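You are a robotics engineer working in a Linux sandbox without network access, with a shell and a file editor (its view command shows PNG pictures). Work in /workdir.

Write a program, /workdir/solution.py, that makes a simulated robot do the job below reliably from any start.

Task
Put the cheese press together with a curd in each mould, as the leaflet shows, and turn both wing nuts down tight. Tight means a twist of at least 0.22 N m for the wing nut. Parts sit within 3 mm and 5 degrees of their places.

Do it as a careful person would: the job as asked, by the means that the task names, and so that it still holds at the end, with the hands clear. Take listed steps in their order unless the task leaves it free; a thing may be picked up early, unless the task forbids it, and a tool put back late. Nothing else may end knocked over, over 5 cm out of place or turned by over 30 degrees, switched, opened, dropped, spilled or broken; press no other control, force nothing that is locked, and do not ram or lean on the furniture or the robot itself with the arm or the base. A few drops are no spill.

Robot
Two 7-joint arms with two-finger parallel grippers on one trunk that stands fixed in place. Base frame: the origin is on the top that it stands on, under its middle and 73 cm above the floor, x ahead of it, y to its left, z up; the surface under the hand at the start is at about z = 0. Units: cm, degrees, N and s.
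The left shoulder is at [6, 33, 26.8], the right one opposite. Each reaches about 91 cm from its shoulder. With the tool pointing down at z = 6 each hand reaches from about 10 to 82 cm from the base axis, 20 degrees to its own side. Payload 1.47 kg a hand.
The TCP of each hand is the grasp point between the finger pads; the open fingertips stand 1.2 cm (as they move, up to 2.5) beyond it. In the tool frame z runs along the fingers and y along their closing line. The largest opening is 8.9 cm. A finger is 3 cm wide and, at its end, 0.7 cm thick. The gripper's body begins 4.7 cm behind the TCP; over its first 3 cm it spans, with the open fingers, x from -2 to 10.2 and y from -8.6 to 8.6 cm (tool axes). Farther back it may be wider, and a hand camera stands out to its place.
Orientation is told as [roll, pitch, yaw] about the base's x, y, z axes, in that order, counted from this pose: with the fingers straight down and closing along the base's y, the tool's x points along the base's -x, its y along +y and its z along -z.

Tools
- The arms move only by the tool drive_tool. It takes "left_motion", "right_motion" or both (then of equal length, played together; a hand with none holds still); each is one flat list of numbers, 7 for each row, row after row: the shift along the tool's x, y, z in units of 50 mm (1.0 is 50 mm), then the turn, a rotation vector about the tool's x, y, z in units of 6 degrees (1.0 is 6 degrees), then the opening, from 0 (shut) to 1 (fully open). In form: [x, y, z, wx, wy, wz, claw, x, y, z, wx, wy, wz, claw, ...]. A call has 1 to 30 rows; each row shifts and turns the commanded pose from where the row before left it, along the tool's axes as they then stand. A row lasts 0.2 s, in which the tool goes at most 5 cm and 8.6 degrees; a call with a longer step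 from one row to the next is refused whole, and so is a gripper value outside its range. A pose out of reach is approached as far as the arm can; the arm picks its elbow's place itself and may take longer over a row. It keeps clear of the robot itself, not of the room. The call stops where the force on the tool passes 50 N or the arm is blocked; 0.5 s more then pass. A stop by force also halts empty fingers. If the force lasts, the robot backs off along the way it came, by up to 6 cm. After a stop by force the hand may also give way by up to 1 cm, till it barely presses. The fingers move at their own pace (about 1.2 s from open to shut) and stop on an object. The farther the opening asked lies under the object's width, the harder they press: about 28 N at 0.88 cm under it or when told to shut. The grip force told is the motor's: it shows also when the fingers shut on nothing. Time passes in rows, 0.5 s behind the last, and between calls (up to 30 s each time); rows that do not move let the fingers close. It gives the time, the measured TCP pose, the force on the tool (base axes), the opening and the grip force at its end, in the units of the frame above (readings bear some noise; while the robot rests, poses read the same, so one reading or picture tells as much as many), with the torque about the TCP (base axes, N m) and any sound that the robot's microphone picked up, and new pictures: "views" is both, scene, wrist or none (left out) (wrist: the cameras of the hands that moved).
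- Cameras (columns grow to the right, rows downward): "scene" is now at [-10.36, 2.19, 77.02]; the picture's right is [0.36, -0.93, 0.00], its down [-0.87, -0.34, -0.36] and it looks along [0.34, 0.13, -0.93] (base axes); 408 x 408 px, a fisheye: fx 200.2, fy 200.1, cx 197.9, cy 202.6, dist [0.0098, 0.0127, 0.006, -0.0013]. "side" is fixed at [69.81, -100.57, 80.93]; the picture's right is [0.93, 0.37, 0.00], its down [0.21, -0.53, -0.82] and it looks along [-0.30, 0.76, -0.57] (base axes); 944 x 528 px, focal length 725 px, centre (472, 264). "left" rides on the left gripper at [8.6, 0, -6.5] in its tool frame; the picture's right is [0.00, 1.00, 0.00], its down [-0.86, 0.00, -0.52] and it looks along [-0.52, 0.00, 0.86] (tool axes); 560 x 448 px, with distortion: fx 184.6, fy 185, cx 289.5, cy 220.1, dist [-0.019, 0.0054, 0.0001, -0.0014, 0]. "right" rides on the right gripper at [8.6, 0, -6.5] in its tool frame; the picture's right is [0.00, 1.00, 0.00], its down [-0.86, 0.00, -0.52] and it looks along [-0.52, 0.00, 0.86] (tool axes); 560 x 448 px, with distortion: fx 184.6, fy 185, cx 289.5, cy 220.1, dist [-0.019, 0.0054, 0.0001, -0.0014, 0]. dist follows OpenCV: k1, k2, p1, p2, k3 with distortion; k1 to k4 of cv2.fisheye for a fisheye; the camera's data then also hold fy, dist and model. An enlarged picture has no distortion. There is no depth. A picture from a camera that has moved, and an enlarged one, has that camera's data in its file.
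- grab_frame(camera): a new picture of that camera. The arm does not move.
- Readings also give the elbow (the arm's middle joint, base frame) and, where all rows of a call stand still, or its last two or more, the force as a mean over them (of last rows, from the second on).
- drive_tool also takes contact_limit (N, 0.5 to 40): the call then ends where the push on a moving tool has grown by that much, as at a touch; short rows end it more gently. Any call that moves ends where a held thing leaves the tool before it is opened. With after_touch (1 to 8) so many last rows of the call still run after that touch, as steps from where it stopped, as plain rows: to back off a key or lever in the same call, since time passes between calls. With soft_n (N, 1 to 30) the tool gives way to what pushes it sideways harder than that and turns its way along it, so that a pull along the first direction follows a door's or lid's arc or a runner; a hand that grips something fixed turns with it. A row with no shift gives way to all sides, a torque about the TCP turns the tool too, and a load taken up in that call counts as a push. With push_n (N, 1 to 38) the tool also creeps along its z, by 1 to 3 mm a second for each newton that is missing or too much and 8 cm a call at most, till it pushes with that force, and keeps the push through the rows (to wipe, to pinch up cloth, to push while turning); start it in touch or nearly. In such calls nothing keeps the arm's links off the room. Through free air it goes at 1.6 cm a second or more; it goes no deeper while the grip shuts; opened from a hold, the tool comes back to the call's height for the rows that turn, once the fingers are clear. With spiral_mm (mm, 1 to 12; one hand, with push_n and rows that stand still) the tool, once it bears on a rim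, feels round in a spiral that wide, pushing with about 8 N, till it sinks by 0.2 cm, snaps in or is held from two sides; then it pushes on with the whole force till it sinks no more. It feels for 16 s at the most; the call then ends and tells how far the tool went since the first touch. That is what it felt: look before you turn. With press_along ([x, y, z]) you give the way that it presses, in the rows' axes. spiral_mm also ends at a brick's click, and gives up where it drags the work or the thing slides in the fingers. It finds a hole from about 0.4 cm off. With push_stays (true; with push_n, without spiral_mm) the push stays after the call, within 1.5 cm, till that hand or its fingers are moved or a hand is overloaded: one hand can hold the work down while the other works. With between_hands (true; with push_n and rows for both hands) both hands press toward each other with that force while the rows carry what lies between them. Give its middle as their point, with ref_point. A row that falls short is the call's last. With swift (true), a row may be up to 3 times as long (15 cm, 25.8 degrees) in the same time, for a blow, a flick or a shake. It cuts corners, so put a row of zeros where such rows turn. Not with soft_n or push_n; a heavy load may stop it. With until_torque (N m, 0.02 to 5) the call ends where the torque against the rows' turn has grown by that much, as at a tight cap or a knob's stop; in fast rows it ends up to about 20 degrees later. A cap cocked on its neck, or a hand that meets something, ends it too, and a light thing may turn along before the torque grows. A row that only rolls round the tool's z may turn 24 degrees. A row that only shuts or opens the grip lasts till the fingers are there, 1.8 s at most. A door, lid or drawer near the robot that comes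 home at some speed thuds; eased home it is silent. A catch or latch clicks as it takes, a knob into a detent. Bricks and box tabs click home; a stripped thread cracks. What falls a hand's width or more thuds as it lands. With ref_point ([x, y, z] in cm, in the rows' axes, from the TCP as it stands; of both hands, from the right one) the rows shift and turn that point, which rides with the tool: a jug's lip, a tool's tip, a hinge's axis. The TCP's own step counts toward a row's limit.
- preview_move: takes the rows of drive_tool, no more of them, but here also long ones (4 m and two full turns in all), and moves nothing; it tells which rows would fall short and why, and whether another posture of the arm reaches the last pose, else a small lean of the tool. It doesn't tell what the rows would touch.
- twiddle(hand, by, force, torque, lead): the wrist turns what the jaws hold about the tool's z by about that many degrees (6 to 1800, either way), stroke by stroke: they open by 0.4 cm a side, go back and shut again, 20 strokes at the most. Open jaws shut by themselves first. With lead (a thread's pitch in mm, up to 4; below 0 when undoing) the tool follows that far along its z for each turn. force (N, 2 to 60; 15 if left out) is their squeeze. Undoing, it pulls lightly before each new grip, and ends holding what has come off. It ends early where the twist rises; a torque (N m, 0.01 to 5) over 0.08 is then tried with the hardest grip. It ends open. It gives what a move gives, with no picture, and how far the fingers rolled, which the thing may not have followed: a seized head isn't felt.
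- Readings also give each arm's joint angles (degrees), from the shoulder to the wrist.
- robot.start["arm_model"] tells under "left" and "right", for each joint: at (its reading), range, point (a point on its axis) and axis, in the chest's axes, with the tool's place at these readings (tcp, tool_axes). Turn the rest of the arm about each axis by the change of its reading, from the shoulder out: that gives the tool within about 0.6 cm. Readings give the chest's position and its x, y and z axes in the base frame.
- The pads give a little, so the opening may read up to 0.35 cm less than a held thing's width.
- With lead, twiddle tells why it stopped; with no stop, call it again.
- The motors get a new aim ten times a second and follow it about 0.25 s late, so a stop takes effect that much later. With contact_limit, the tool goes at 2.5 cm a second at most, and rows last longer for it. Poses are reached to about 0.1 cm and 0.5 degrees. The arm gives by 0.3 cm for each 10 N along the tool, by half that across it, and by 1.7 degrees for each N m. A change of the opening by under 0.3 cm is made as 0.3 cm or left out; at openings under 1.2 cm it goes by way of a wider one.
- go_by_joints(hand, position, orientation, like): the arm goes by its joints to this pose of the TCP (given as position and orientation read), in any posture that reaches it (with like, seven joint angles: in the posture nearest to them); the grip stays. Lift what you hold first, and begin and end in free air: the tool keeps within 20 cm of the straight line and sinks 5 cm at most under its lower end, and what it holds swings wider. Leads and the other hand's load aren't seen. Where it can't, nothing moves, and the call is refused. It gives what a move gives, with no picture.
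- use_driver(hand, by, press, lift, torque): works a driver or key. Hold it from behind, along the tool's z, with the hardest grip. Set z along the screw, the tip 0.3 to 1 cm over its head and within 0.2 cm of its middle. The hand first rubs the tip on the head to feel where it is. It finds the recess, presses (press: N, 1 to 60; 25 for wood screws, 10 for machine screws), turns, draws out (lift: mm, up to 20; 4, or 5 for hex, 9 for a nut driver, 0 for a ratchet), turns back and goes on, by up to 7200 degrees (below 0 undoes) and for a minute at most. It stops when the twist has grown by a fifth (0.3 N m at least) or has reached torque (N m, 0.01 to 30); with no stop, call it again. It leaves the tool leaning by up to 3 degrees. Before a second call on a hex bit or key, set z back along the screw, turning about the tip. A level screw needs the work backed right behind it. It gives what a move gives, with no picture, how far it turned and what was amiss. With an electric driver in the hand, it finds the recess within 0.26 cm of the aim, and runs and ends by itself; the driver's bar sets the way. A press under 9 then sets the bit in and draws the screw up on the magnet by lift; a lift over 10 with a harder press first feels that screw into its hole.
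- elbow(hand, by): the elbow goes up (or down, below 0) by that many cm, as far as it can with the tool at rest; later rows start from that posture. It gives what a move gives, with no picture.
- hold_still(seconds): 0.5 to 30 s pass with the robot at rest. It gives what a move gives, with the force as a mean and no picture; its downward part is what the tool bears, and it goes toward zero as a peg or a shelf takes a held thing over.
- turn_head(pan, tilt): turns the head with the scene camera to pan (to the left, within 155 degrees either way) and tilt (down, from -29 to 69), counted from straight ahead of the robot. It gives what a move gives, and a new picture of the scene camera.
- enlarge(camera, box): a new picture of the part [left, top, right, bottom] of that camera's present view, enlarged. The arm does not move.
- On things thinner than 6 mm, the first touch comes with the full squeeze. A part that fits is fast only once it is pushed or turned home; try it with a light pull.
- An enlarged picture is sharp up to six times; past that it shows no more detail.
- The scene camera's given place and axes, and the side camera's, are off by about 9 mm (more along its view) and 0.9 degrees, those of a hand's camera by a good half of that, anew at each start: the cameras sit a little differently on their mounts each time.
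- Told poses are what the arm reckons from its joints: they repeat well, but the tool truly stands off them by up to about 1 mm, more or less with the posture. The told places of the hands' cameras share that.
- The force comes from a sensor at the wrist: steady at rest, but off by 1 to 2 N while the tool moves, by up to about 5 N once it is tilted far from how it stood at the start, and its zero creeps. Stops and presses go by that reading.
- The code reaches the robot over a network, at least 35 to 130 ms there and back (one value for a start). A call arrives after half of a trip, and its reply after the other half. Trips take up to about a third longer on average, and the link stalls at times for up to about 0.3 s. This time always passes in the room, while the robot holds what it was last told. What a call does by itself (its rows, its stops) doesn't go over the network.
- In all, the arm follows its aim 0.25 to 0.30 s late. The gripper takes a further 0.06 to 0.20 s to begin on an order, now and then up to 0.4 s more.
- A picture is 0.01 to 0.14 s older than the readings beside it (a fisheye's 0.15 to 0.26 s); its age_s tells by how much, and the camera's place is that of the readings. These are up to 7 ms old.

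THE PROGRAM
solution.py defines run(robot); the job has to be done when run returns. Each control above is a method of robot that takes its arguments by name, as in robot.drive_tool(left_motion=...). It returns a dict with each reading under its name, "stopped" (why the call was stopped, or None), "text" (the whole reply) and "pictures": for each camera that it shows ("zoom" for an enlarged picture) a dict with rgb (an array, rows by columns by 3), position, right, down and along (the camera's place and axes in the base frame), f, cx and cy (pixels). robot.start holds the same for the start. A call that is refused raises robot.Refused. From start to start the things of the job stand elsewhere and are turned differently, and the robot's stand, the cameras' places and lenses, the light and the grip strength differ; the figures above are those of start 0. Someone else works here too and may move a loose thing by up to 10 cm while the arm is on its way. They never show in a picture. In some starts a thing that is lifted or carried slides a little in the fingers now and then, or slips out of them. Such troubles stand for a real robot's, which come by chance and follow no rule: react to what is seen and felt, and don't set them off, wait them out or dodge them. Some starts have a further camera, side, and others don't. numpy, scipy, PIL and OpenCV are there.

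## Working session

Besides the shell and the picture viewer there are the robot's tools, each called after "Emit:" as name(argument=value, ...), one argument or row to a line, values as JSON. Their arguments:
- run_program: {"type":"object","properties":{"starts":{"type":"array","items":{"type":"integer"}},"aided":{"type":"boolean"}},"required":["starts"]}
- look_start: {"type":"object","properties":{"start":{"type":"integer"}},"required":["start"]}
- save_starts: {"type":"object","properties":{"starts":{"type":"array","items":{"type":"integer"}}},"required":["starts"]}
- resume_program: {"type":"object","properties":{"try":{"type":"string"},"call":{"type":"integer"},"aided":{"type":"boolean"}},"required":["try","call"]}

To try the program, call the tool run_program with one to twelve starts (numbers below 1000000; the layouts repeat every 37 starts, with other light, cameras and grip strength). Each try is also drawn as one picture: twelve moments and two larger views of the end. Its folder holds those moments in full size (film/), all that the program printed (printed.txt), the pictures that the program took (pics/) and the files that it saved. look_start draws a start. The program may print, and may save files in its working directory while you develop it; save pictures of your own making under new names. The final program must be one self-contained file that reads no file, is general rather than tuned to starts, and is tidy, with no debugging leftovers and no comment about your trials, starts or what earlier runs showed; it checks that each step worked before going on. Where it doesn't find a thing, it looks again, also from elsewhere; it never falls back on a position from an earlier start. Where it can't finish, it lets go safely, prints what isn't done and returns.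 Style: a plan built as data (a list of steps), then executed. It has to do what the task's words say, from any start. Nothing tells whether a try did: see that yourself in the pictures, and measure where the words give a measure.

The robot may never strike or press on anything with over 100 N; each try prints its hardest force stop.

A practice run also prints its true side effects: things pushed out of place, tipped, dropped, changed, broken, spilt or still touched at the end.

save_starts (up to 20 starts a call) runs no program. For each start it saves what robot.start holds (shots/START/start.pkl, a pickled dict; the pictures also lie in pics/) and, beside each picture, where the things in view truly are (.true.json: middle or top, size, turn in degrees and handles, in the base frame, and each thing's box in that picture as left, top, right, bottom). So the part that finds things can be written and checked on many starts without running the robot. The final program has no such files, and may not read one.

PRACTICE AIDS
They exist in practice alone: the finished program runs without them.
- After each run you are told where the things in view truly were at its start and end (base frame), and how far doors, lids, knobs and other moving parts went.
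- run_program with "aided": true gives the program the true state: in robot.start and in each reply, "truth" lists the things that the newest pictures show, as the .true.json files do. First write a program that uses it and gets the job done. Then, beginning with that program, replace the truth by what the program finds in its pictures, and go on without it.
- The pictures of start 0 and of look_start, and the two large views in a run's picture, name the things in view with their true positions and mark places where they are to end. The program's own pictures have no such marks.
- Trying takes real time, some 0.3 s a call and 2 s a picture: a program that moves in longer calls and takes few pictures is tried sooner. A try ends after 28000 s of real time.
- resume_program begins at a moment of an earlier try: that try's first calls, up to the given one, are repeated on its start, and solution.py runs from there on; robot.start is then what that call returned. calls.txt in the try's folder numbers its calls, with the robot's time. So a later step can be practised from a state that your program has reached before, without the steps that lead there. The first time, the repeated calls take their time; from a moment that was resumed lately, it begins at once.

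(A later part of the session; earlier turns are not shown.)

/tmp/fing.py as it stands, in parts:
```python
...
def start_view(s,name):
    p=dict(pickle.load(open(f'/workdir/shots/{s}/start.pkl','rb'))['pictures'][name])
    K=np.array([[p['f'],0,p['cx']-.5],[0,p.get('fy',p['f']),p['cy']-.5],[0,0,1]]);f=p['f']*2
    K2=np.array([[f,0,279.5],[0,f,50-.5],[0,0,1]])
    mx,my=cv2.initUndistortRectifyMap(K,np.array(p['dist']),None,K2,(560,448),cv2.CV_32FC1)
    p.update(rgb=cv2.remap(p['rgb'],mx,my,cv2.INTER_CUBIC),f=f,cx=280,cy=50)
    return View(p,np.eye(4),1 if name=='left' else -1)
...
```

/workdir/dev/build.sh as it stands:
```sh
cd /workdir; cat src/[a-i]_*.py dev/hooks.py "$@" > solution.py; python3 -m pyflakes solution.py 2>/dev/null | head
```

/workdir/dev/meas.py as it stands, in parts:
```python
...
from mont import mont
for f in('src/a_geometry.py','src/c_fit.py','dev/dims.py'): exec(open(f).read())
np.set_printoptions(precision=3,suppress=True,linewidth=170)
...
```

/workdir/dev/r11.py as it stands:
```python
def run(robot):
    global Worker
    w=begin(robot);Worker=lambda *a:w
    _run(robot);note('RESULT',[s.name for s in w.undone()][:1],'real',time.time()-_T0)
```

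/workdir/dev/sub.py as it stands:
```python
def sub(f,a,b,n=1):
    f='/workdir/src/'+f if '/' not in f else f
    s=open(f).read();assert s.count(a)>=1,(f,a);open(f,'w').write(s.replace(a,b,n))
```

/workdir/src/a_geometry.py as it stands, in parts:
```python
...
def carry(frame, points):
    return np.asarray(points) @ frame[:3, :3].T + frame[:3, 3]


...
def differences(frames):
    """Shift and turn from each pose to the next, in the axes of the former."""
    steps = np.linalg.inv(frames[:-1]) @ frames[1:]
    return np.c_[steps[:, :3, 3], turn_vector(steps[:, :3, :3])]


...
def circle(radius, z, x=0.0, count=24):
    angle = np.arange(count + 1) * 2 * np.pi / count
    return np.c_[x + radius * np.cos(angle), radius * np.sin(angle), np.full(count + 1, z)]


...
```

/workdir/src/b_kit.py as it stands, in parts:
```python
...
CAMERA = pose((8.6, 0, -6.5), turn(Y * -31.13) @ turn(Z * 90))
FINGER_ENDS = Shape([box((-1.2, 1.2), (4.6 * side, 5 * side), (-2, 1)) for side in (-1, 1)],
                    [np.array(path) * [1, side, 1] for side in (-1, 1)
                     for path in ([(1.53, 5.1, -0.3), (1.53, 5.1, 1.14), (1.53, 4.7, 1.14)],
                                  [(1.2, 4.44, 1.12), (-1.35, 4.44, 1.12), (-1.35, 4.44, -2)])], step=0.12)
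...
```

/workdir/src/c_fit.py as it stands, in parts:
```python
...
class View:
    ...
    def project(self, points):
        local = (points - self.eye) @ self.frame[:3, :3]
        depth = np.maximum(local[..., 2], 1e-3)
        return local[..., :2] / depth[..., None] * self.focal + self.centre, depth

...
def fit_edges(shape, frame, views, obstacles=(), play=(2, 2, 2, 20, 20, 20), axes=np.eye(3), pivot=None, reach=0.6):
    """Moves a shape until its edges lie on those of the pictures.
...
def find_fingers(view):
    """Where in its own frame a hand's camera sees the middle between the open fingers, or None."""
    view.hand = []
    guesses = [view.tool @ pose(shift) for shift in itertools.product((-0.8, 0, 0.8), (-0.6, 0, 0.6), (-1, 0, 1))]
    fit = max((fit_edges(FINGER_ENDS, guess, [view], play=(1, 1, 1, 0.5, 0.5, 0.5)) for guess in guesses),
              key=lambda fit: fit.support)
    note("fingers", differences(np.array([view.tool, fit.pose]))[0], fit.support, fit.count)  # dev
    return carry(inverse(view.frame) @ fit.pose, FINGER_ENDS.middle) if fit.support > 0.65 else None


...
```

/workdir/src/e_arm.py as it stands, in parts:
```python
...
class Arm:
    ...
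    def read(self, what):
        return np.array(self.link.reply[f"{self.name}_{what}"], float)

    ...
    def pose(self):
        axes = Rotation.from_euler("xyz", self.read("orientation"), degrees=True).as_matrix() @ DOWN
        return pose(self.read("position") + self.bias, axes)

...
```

```bash
cd /workdir; cp -r src src_bak11; cat /tmp/t12.py; cat /tmp/fing.py; cat dev/hooks.py; cat dev/sm.sh
```

```text
__name__='x';exec(open('/tmp/fing.py').read())
RR=[];S=[];off=[];t=time.time()
def note(*a): S.append(a[1:])
for s in range(37):
    for n in('left','right'):
        v=start_view(s,n);q=find_fingers(v)
        if q is None: print(s,n,S[-1])
        else:
            RR.append(carry(CAMERA,q)-FINGER_ENDS.middle);d=S[-1][0]
            m=match_edges(FINGER_ENDS,v.tool@pose(d[:3],turn(d[3:])),[v],(),0.12)
            if len(m[0])==len(FINGER_ENDS.points): off.append(np.where(m[5][:,0]>.3,m[4][:,0],np.nan))
print(np.mean(RR,0),np.std(RR,0),np.sort([s[1] for s in S])[:10],np.abs(RR).max(0),time.time()-t);print((np.nanmedian(off,0)*100).round().astype(int))
for run in('042_start34','043_start34','042_start29','038_start29'):
    w,V=survey_of(run);c=calibrate([v for v in V if v.side==1],find_fingers(start_view(int(run[-2:]),'left')));print(run,c[:3,3],turn_vector(c[:3,:3]))
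exec(open('/workdir/dev/replay.py').read())
def start_view(s,name):
    p=dict(pickle.load(open(f'/workdir/shots/{s}/start.pkl','rb'))['pictures'][name])
    K=np.array([[p['f'],0,p['cx']-.5],[0,p.get('fy',p['f']),p['cy']-.5],[0,0,1]]);f=p['f']*2
    K2=np.array([[f,0,279.5],[0,f,50-.5],[0,0,1]])
    mx,my=cv2.initUndistortRectifyMap(K,np.array(p['dist']),None,K2,(560,448),cv2.CV_32FC1)
    p.update(rgb=cv2.remap(p['rgb'],mx,my,cv2.INTER_CUBIC),f=f,cx=280,cy=50)
    return View(p,np.eye(4),1 if name=='left' else -1)
def fingers(g=(4.44,5.14,1.5,-1.4,1.2,1.15)):
    inner,outer,near,far,tip,tip2=g
    paths=[np.array(p)*[1,s,1] for s in(-1,1) for p in([(near,outer,-0.3),(near,outer,tip),(near,inner+0.2,tip)],[(near-.3,inner,tip2),(far,inner,tip2),(far,inner,-2.0)])]
    return Shape([box((-1.3,1.3),sorted((s*4.55,s*5.0)),(-2,1)) for s in(-1,1)],paths,step=0.12)
def fit_fingers(shape,v):
    best=None
    for sh in [0*X,*circle(0.7,0,count=6)[1:]]:
        g=pose(v.frame[:3,:3]@sh)@v.tool
        f=fit_edges(shape,g,[v],play=(1,1,1,.5,.5,.5),reach=0.6,pivot=np.array([0,0,1.2]))
        if best is None or f.support>best.support+.02: best=f
    return best
if __name__=='__main__':
    sh=fingers();R=[];ims=[];VS=[]
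    for s in range(37):
        for n in('left','right'):
            v=start_view(s,n);f=fit_fingers(sh,v);d=inverse(v.tool)@f.pose;R.append([*(carry(d,np.array([0,0,1.2]))-[0,0,1.2]),*turn_vector(d[:3,:3]),f.support]);VS.append((v,f))
            if s in(0,5,19,34):
                im=np.uint8(255*(v.rgb[...,::-1]/255)**.6).copy()
                for u in v.project(carry(f.pose,sh.points))[0]: cv2.circle(im,tuple(np.round(u*16).astype(int).tolist()),10,(255,0,255),-1,cv2.LINE_AA,4)
                ims.append(im[80:380])
    R=np.array(R);print(R.mean(0),R.std(0),np.sort(R[:,6]))
    off=[]
    for v,f in VS:
        m=match_edges(sh,f.pose,[v],(),0.12)
        if len(m[0])==len(sh.points): off.append(np.where(m[5][:,0]>.3,m[4][:,0],np.nan))
    print(len(off),(np.nanmedian(off,0)*100).round().astype(int))
    cv2.imwrite('/tmp/m.jpg',np.vstack([np.hstack(ims[k:k+2]) for k in(0,2,4,6)]))


# ---- dev hooks
import pickle, time, traceback, os
np.set_printoptions(precision=2,suppress=True,linewidth=250)
_F=None;_T0=time.time();_W=None;_N=[0]
def note(*a):
    global _F
    if _F is None:_F=open('out.txt','w')
    c=_W.link.reply['clock'] if _W else 0
    print(f'{c:6.1f} #{_N[0]}',*[f'{x:.2f}' if isinstance(x,(float,np.floating)) else x for x in a],file=_F,flush=True)
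def DEBUG(kind,rated,g): note('  detect',kind.name,' '.join(f'({f.trust:.2f} n{f.count} {f.pose[:3,3].round().astype(int)} {lean(f.pose):.0f})' for f in sorted(rated,key=lambda f:-f.trust)[:4]))
REC=[];_S={};DELTA=False
def SHOW(view,kind,fr,tag=''):
    mid=carry(fr,kind.shape.middle);ax=turn(Z*heading(view.tool[:3,0]));T=_TRUTH.get('now',[])
    if T:
        arm=_W.arms[view.side<0];REC.append(dict(call=_N[0],kind=kind.name,tag=tag,pose=fr,mid=mid,tool=view.tool,aim=arm.aim,side=view.side,truth=[{k:t[k] for k in('name','centre','yaw','tilt')} for t in T],corr=arm.correction))
    im=_S.get(id(view))
    if im is None or im[0] is not view: _S.clear();im=_S[id(view)]=(view,view.rgb[...,::-1].copy(),_N[0])
    sh=kind.shape;P=carry(fr,sh.outline(carry(inverse(fr),view.eye)));ok=view.open_to(P,[(sh,fr,-.03)])
    for u in view.project(P[ok])[0]: cv2.circle(im[1],tuple(np.round(u*16).astype(int).tolist()),14,(255,0,255),-1,cv2.LINE_AA,4)
    cv2.imwrite(f'ov_{im[2]:04d}.jpg',im[1])
_TRUTH={}
def truth_of(w,thing):
    T=[t for t in _TRUTH.get('now',[]) if np.linalg.norm(np.array(t['centre'])-thing.middle)<1.5 and t['name'].split()[-1][:4] in thing.kind.name+' round']
    note('  truth',thing.middle,[(t['name'],t['centre'],t['foot_top_z'],t['tilt'],t['yaw']) for t in T])
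class Counted:
    def __init__(s,r): s._r=r;s.start=r.start;s.Refused=r.Refused
    def __getattr__(s,k):
        f=getattr(s._r,k)
        def g(**kw):
            _N[0]+=1;r=f(**kw)
            if k=='enlarge': _SIDES[_N[0]]=kw['camera']
            if k=='enlarge' and _W and DELTA:
                a=[a for a in _W.arms if a.name==kw['camera']][0];note('  delta',differences(np.array([pose(a.aim[:3,3]),pose(a.pose[:3,3])]))[0,:3],turn_vector(a.pose[:3,:3]@a.aim[:3,:3].T))
            if r.get('truth'): _TRUTH['now']=r['truth']['things'] if isinstance(r['truth'],dict) else r['truth']
            if k=='preview_move' and 'fall short' in r['text']: note('  preview',r['text'][:150].replace('\n',' '))
            elif k not in('preview_move','enlarge') and r.get('stopped'): note('  stop',r['stopped'][:70])
            return r
        return g
KINDS={k.name:k for k in(BASE,*PARTS)}
def dump(w,tag):
    b=w.bench
    if not w.built: return
    pickle.dump(dict(call=_N[0],sides=_SIDES,tag=tag,key=KEY(w.link.reply),mat=b.mat.pose,things=[(t.kind.name,t.pose,t.placed) for t in b.things],built={k:b.things.index(t) for k,t in w.built.items()},
        arms=[dict(correction=a.correction,bias=a.bias,aim=a.aim,claw=a.claw,lens={**a.lens,'rgb':np.zeros(a.lens['rgb'].shape[:2]+(0,),np.uint8)}) for a in w.arms]),open(f'state_{tag}.pkl','wb'))
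    note('=====',tag)
    if REC: pickle.dump(REC,open('rec.pkl','wb'))
def KEY(r): return np.r_[r['left_joint angles'],r['right_joint angles'],r['left_position'],r['right_position'],r['clock']/10]
def find_state(robot):
    import glob
    if robot.start['clock']<1: return None
    best=min(((np.abs(d['key']-KEY(robot.start)).max(),i,d) for i,f in enumerate(sorted(glob.glob('/workdir/runs/*/state_*.pkl'))[::-1][:400]) for d in [pickle.load(open(f,'rb'))] if 'key' in d),key=lambda e:e[:2])
    note('resume',best[0],best[2]['tag']);return best[2]
def restore(robot,d):
    robot.start=dict(robot.start);robot.start['pictures']={n:a['lens'] for n,a in zip(('left','right'),d['arms'])}
    robot.start['pictures']={n:{**p,'rgb':np.zeros(p['rgb'].shape[:2]+(3,),np.uint8)} for n,p in robot.start['pictures'].items()};w=_Worker(robot,PLAN);w.bench=Bench(d['mat']);w.bench.things=[Thing(KINDS[n],p,pl) for n,p,pl in d['things']];w.built={k:w.bench.things[i] for k,i in d['built'].items()}
    w.built[PLAN[0].name]=w.built['base']
    for a,x in zip(w.arms,d['arms']): a.__dict__.update(x)
    _N[0]=d['call'];return w

_SIDES={};_Worker=Worker;_run=run
def begin(robot):
    global _W
    robot=Counted(robot);d=find_state(robot)
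    _W=restore(robot,d) if d else _Worker(robot,PLAN)
    return _W
# sm.sh RUNPREFIX : troubles, spirals and the end of each start
for d in /workdir/runs/$1_start*; do echo "--- $(basename $d) last: $(grep -a '===== [0-9s]' $d/out.txt | tail -n 1 | sed 's/  */ /g')"; grep -a "TROUBLE\|spiral \|Error\|real \|RESULT" $d/out.txt | sed 's/  */ /g; s/; the commanded.*//; s/stopped in row .* (.* hand): //; s/it sank and.*/sank/; s/TROUBLE/T/' | cut -c1-${2:-130} | uniq -f2; done
```

```bash
cd /workdir; python3 - <<'E'
exec(open('dev/sub.py').read())
sub('b_kit.py','[(1.53, 5.1, -0.3), (1.53, 5.1, 1.14), (1.53, 4.7, 1.14)]','[(1.5, 5.06, -0.3), (1.5, 5.06, 1.14), (1.5, 4.7, 1.14)]')
E
bash dev/build.sh dev/r11.py; timeout 560 python3 /tmp/t12.py
```

```text
[-0.08  0.03 -0.02] [0.46 0.29 0.61] [0.69 0.7  0.71 0.77 0.77 0.78 0.79 0.79 0.79 0.79] [1.14 0.64 1.57] 18.228214263916016
[  8   8   8   9  10   9  10  10  10  10  10   8  -1  -1   0   0   0   0   0   0   0   0   0   0   0   0   0   0   0   0   0   0   0  -1  -1  -2  -2   1   2   2   2   2   2   2   2   2   2   2   2   2   2   2   2   2   2   2   2   2   2   2   2   2
  -8  -8  -8  -9 -10  -9 -10 -11 -10 -11 -11  -8   0   0   1   0  -1  -1   0  -1   0   0   0   0   0   0   0   0   0   0   0   0   0   0   1   3   2  -1  -2  -2  -2  -2  -2  -2  -2  -2  -2  -2  -2  -2  -2  -2  -2  -2  -2  -2  -2  -2  -2  -2  -2  -2]
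042_start34 [-0.04  0.01  0.65] [ 0.11 -0.51  0.06]
043_start34 [-0.03  0.01  0.65] [ 0.07 -0.52  0.11]
042_start29 [0.32 0.15 1.18] [-0.52 -0.24  0.42]
038_start29 [0.34 0.15 1.18] [-0.52 -0.31  0.48]
```

```bash
cd /workdir; python3 - <<'E'
exec(open('dev/sub.py').read())
sub('b_kit.py','[(1.5, 5.06, -0.3), (1.5, 5.06, 1.14), (1.5, 4.7, 1.14)]','[(1.53, 5.17, -0.3), (1.53, 5.17, 1.14), (1.53, 4.7, 1.14)]')
E
bash dev/build.sh dev/r11.py; timeout 560 python3 /tmp/t12.py
```

```text
[-0.12  0.02 -0.  ] [0.45 0.31 0.61] [0.76 0.87 0.91 0.92 0.92 0.94 0.94 0.94 0.95 0.95] [1.16 1.07 1.57] 17.026583909988403
[ 2  2  2  2  2  2  2  2  2  2  2  0 -2 -1 -1 -1  1  1  1  1  1  1  1  1  1  1  1  1  1  0  0  0  0  0  0 -1 -3 -2  0  1  1  1  1  1  1  1  1  1  1  1  1  1  1  1  1  1  1  1  1  1  1  1  1 -2 -2 -2 -2 -2 -2 -2 -2 -2 -2 -1  0  1  1  1  1 -1 -1 -1 -1
 -1 -1 -1 -1  0  0  0  0  0  0  0  0  0  0  0  1  3  3  0 -1 -1 -1 -1 -1 -1 -1 -1 -1 -1 -1 -1 -1 -1 -1 -1 -1 -1 -1 -1 -1 -1 -1 -1]
042_start34 [-0.04 -0.05  0.62] [ 0.02 -0.5   0.05]
043_start34 [-0.04 -0.06  0.63] [-0.05 -0.47  0.11]
042_start29 [0.33 0.13 1.18] [-0.54 -0.25  0.43]
038_start29 [0.34 0.13 1.18] [-0.54 -0.31  0.48]
```

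```bash
cd /workdir; cat > /tmp/t13.py <<'E'
__name__='x';exec(open('/tmp/fing.py').read())
S=[]
def note(*a): S.append(a[1:])
ims=[]
for s in range(37):
    for n in('left','right'):
        v=start_view(s,n);q=find_fingers(v)
        if S[-1][1]<0.92:
            print(s,n,S[-1],carry(CAMERA,q)-FINGER_ENDS.middle)
            guesses = [v.tool @ pose(shift) for shift in itertools.product((-0.8, 0, 0.8), (-0.6, 0, 0.6), (-1, 0, 1))]
            F=sorted([fit_edges(FINGER_ENDS, g, [v], play=(1, 1, 1, 0.5, 0.5, 0.5)) for g in guesses],key=lambda f:-f.support)
            for f in F[:6]: print('   ',differences(np.array([v.tool,f.pose]))[0].round(2),round(f.support,2),f.count)
            im=np.uint8(255*(v.rgb[...,::-1]/255)**.6).copy()
            for u in v.project(carry(F[0].pose,FINGER_ENDS.points))[0]: cv2.circle(im,tuple(np.round(u*16).astype(int).tolist()),10,(255,0,255),-1,cv2.LINE_AA,4)
            ims.append(im[60:400])
cv2.imwrite('/tmp/m.jpg',np.hstack(ims))
E
python3 /tmp/t13.py
```

```text
0 left (array([ 0.38,  0.27, -0.42,  0.18,  0.11, -0.17]), np.float64(0.9097362841096509), 118) [ 0.38  0.27 -0.42]
    [ 0.38  0.27 -0.42  0.18  0.11 -0.17] 0.91 118
    [ 0.38  0.27 -0.42  0.18  0.1  -0.17] 0.91 118
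    [ 0.38  0.27 -0.42  0.17  0.11 -0.17] 0.91 118
    [ 0.38  0.27 -0.42  0.18  0.1  -0.17] 0.91 118
    [ 0.38  0.27 -0.42  0.17  0.11 -0.17] 0.91 118
    [ 0.38  0.27 -0.42  0.18  0.1  -0.16] 0.91 118
15 left (array([ 0.1 ,  0.3 , -0.46,  0.19,  0.27, -0.05]), np.float64(0.8746714573963947), 118) [ 0.1   0.3  -0.46]
    [ 0.1   0.3  -0.46  0.19  0.27 -0.05] 0.87 118
    [ 0.1   0.3  -0.46  0.2   0.28 -0.06] 0.87 118
    [ 0.1   0.3  -0.46  0.19  0.28 -0.05] 0.87 118
    [ 0.1   0.3  -0.46  0.2   0.28 -0.05] 0.87 118
    [ 0.1   0.3  -0.46  0.19  0.27 -0.05] 0.87 118
    [ 0.1   0.3  -0.46  0.19  0.27 -0.06] 0.87 118
25 left (array([-0.2 ,  0.39, -0.29, -0.27,  0.15,  0.1 ]), np.float64(0.9156802590872962), 118) [-0.21  0.38 -0.29]
    [-0.2   0.39 -0.29 -0.27  0.15  0.1 ] 0.92 118
    [-0.2   0.39 -0.29 -0.27  0.15  0.09] 0.92 118
    [-0.2   0.39 -0.29 -0.27  0.15  0.1 ] 0.92 118
    [-0.2   0.39 -0.29 -0.27  0.15  0.1 ] 0.92 118
    [-0.2   0.38 -0.3  -0.27  0.12  0.08] 0.9 118
    [-0.2   0.37 -0.35 -0.06  0.15 -0.17] 0.8 118
35 left (array([-0.65, -1.06,  0.66, -0.89,  0.05,  0.77]), np.float64(0.7579792675447692), 116) [-0.65 -1.07  0.66]
    [-0.65 -1.06  0.66 -0.89  0.05  0.77] 0.76 116
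    [-0.64 -1.11  0.46 -0.25  0.05  0.01] 0.71 117
    [ 0.96 -0.56 -1.03 -0.77  0.02  0.38] 0.7 119
    [ 0.95 -0.54 -1.08 -0.96  0.08  0.66] 0.67 119
    [ 0.97 -0.55 -0.13 -0.48 -0.1   0.26] 0.63 117
    [ 0.98 -0.53 -0.22 -0.72  0.05  0.51] 0.62 118
```

View /tmp/m.jpg

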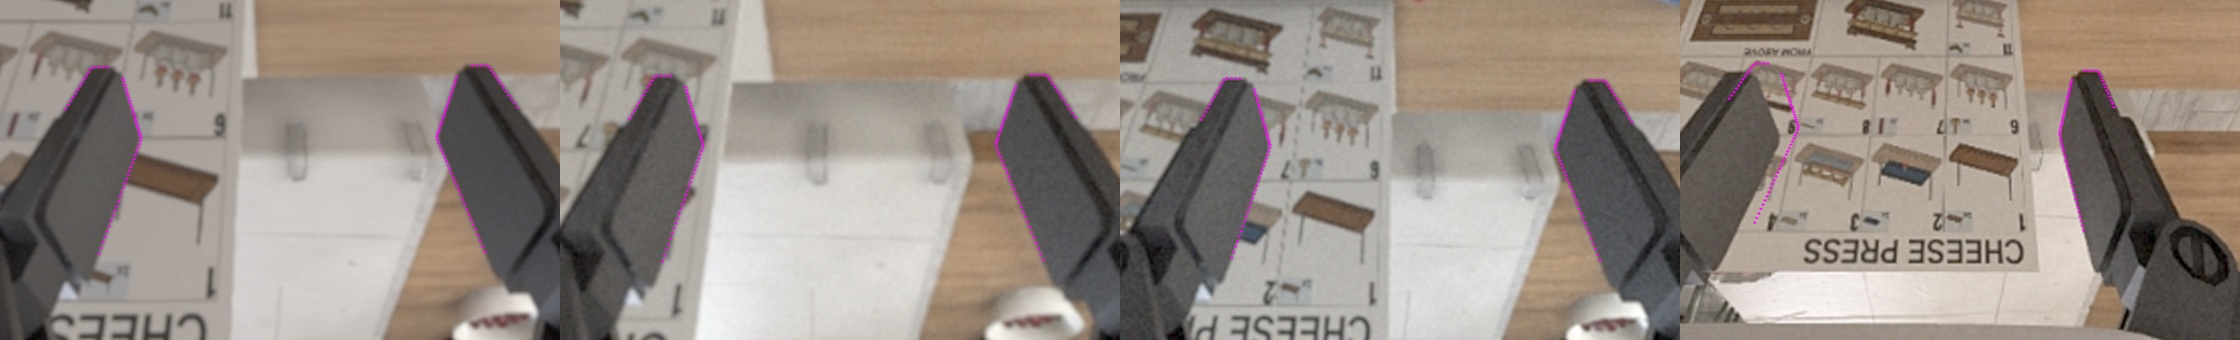

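```bash
cd /workdir; python3 - <<'E'
exec(open('dev/sub.py').read())
sub('c_fit.py','''    guesses = [view.tool @ pose(shift) for shift in itertools.product((-0.8, 0, 0.8), (-0.6, 0, 0.6), (-1, 0, 1))]
    fit = max((fit_edges(FINGER_ENDS, guess, [view], play=(1, 1, 1, 0.5, 0.5, 0.5)) for guess in guesses),
              key=lambda fit: fit.support)
''','''    shifts = itertools.product(np.arange(-1.4, 1.5, 0.7), np.arange(-1.2, 1.3, 0.6), (-1.3, 0, 1.3))
    fit = max((fit_edges(FINGER_ENDS, view.tool @ pose(shift), [view], play=(1, 1, 1, 0.5, 0.5, 0.5)) for shift in shifts),
              key=lambda fit: fit.support)
''')
sub('c_fit.py','if fit.support > 0.65 else None','if fit.support > 0.8 else None')
E
bash dev/build.sh dev/r11.py; sed -i 's/<0.92/<0.9 or s==35/' /tmp/t13.py; python3 /tmp/t13.py | grep -v '^   '; timeout 500 python3 /tmp/t12.py | head -1
```

```text
15 left (array([ 0.1 ,  0.3 , -0.46,  0.22,  0.25, -0.05]), np.float64(0.8762684882143099), 118) [ 0.1   0.3  -0.46]
35 left (array([-0.19, -1.28,  0.01, -0.06,  0.14, -0.16]), np.float64(0.9596051965879523), 117) [-0.19 -1.28  0.01]
35 right (array([-0.28,  0.18,  0.1 ,  0.03,  0.03, -0.19]), np.float64(0.9713709810537257), 117) [-0.28  0.18  0.1 ]
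[-0.12  0.02 -0.01] [0.44 0.32 0.6 ] [0.88 0.92 0.92 0.92 0.94 0.94 0.94 0.94 0.95 0.95] [1.16 1.28 1.57] 46.49956440925598
```

```bash
cd /workdir; ls runs | awk -F_ '{a[$1]=a[$1]" "substr($2,6)} END{for(k in a) print k,a[k]}' | sort | tail -14; df -h /workdir | tail -1; du -sh runs; free -g | head -2
```

```text
030  2
031  2
032  13 16 20 27 29 3 30 4 5 6 8 9
033  30
034  11 12 13 14 16 17 27 29 4 5 6 9
035  11
036  11
037  12
038  13 17 18 19 21 22 23 24 25 26 29 6
039  24
040  24
041  21
042  15 19 21 24 28 29 32 33 34 35 36 6
043  24 34
/dev/vda        252G  7.2G   75G   9% /
5.5G	runs
               total        used        free      shared  buff/cache   available
Mem:               3           0           3           0           0           3
```

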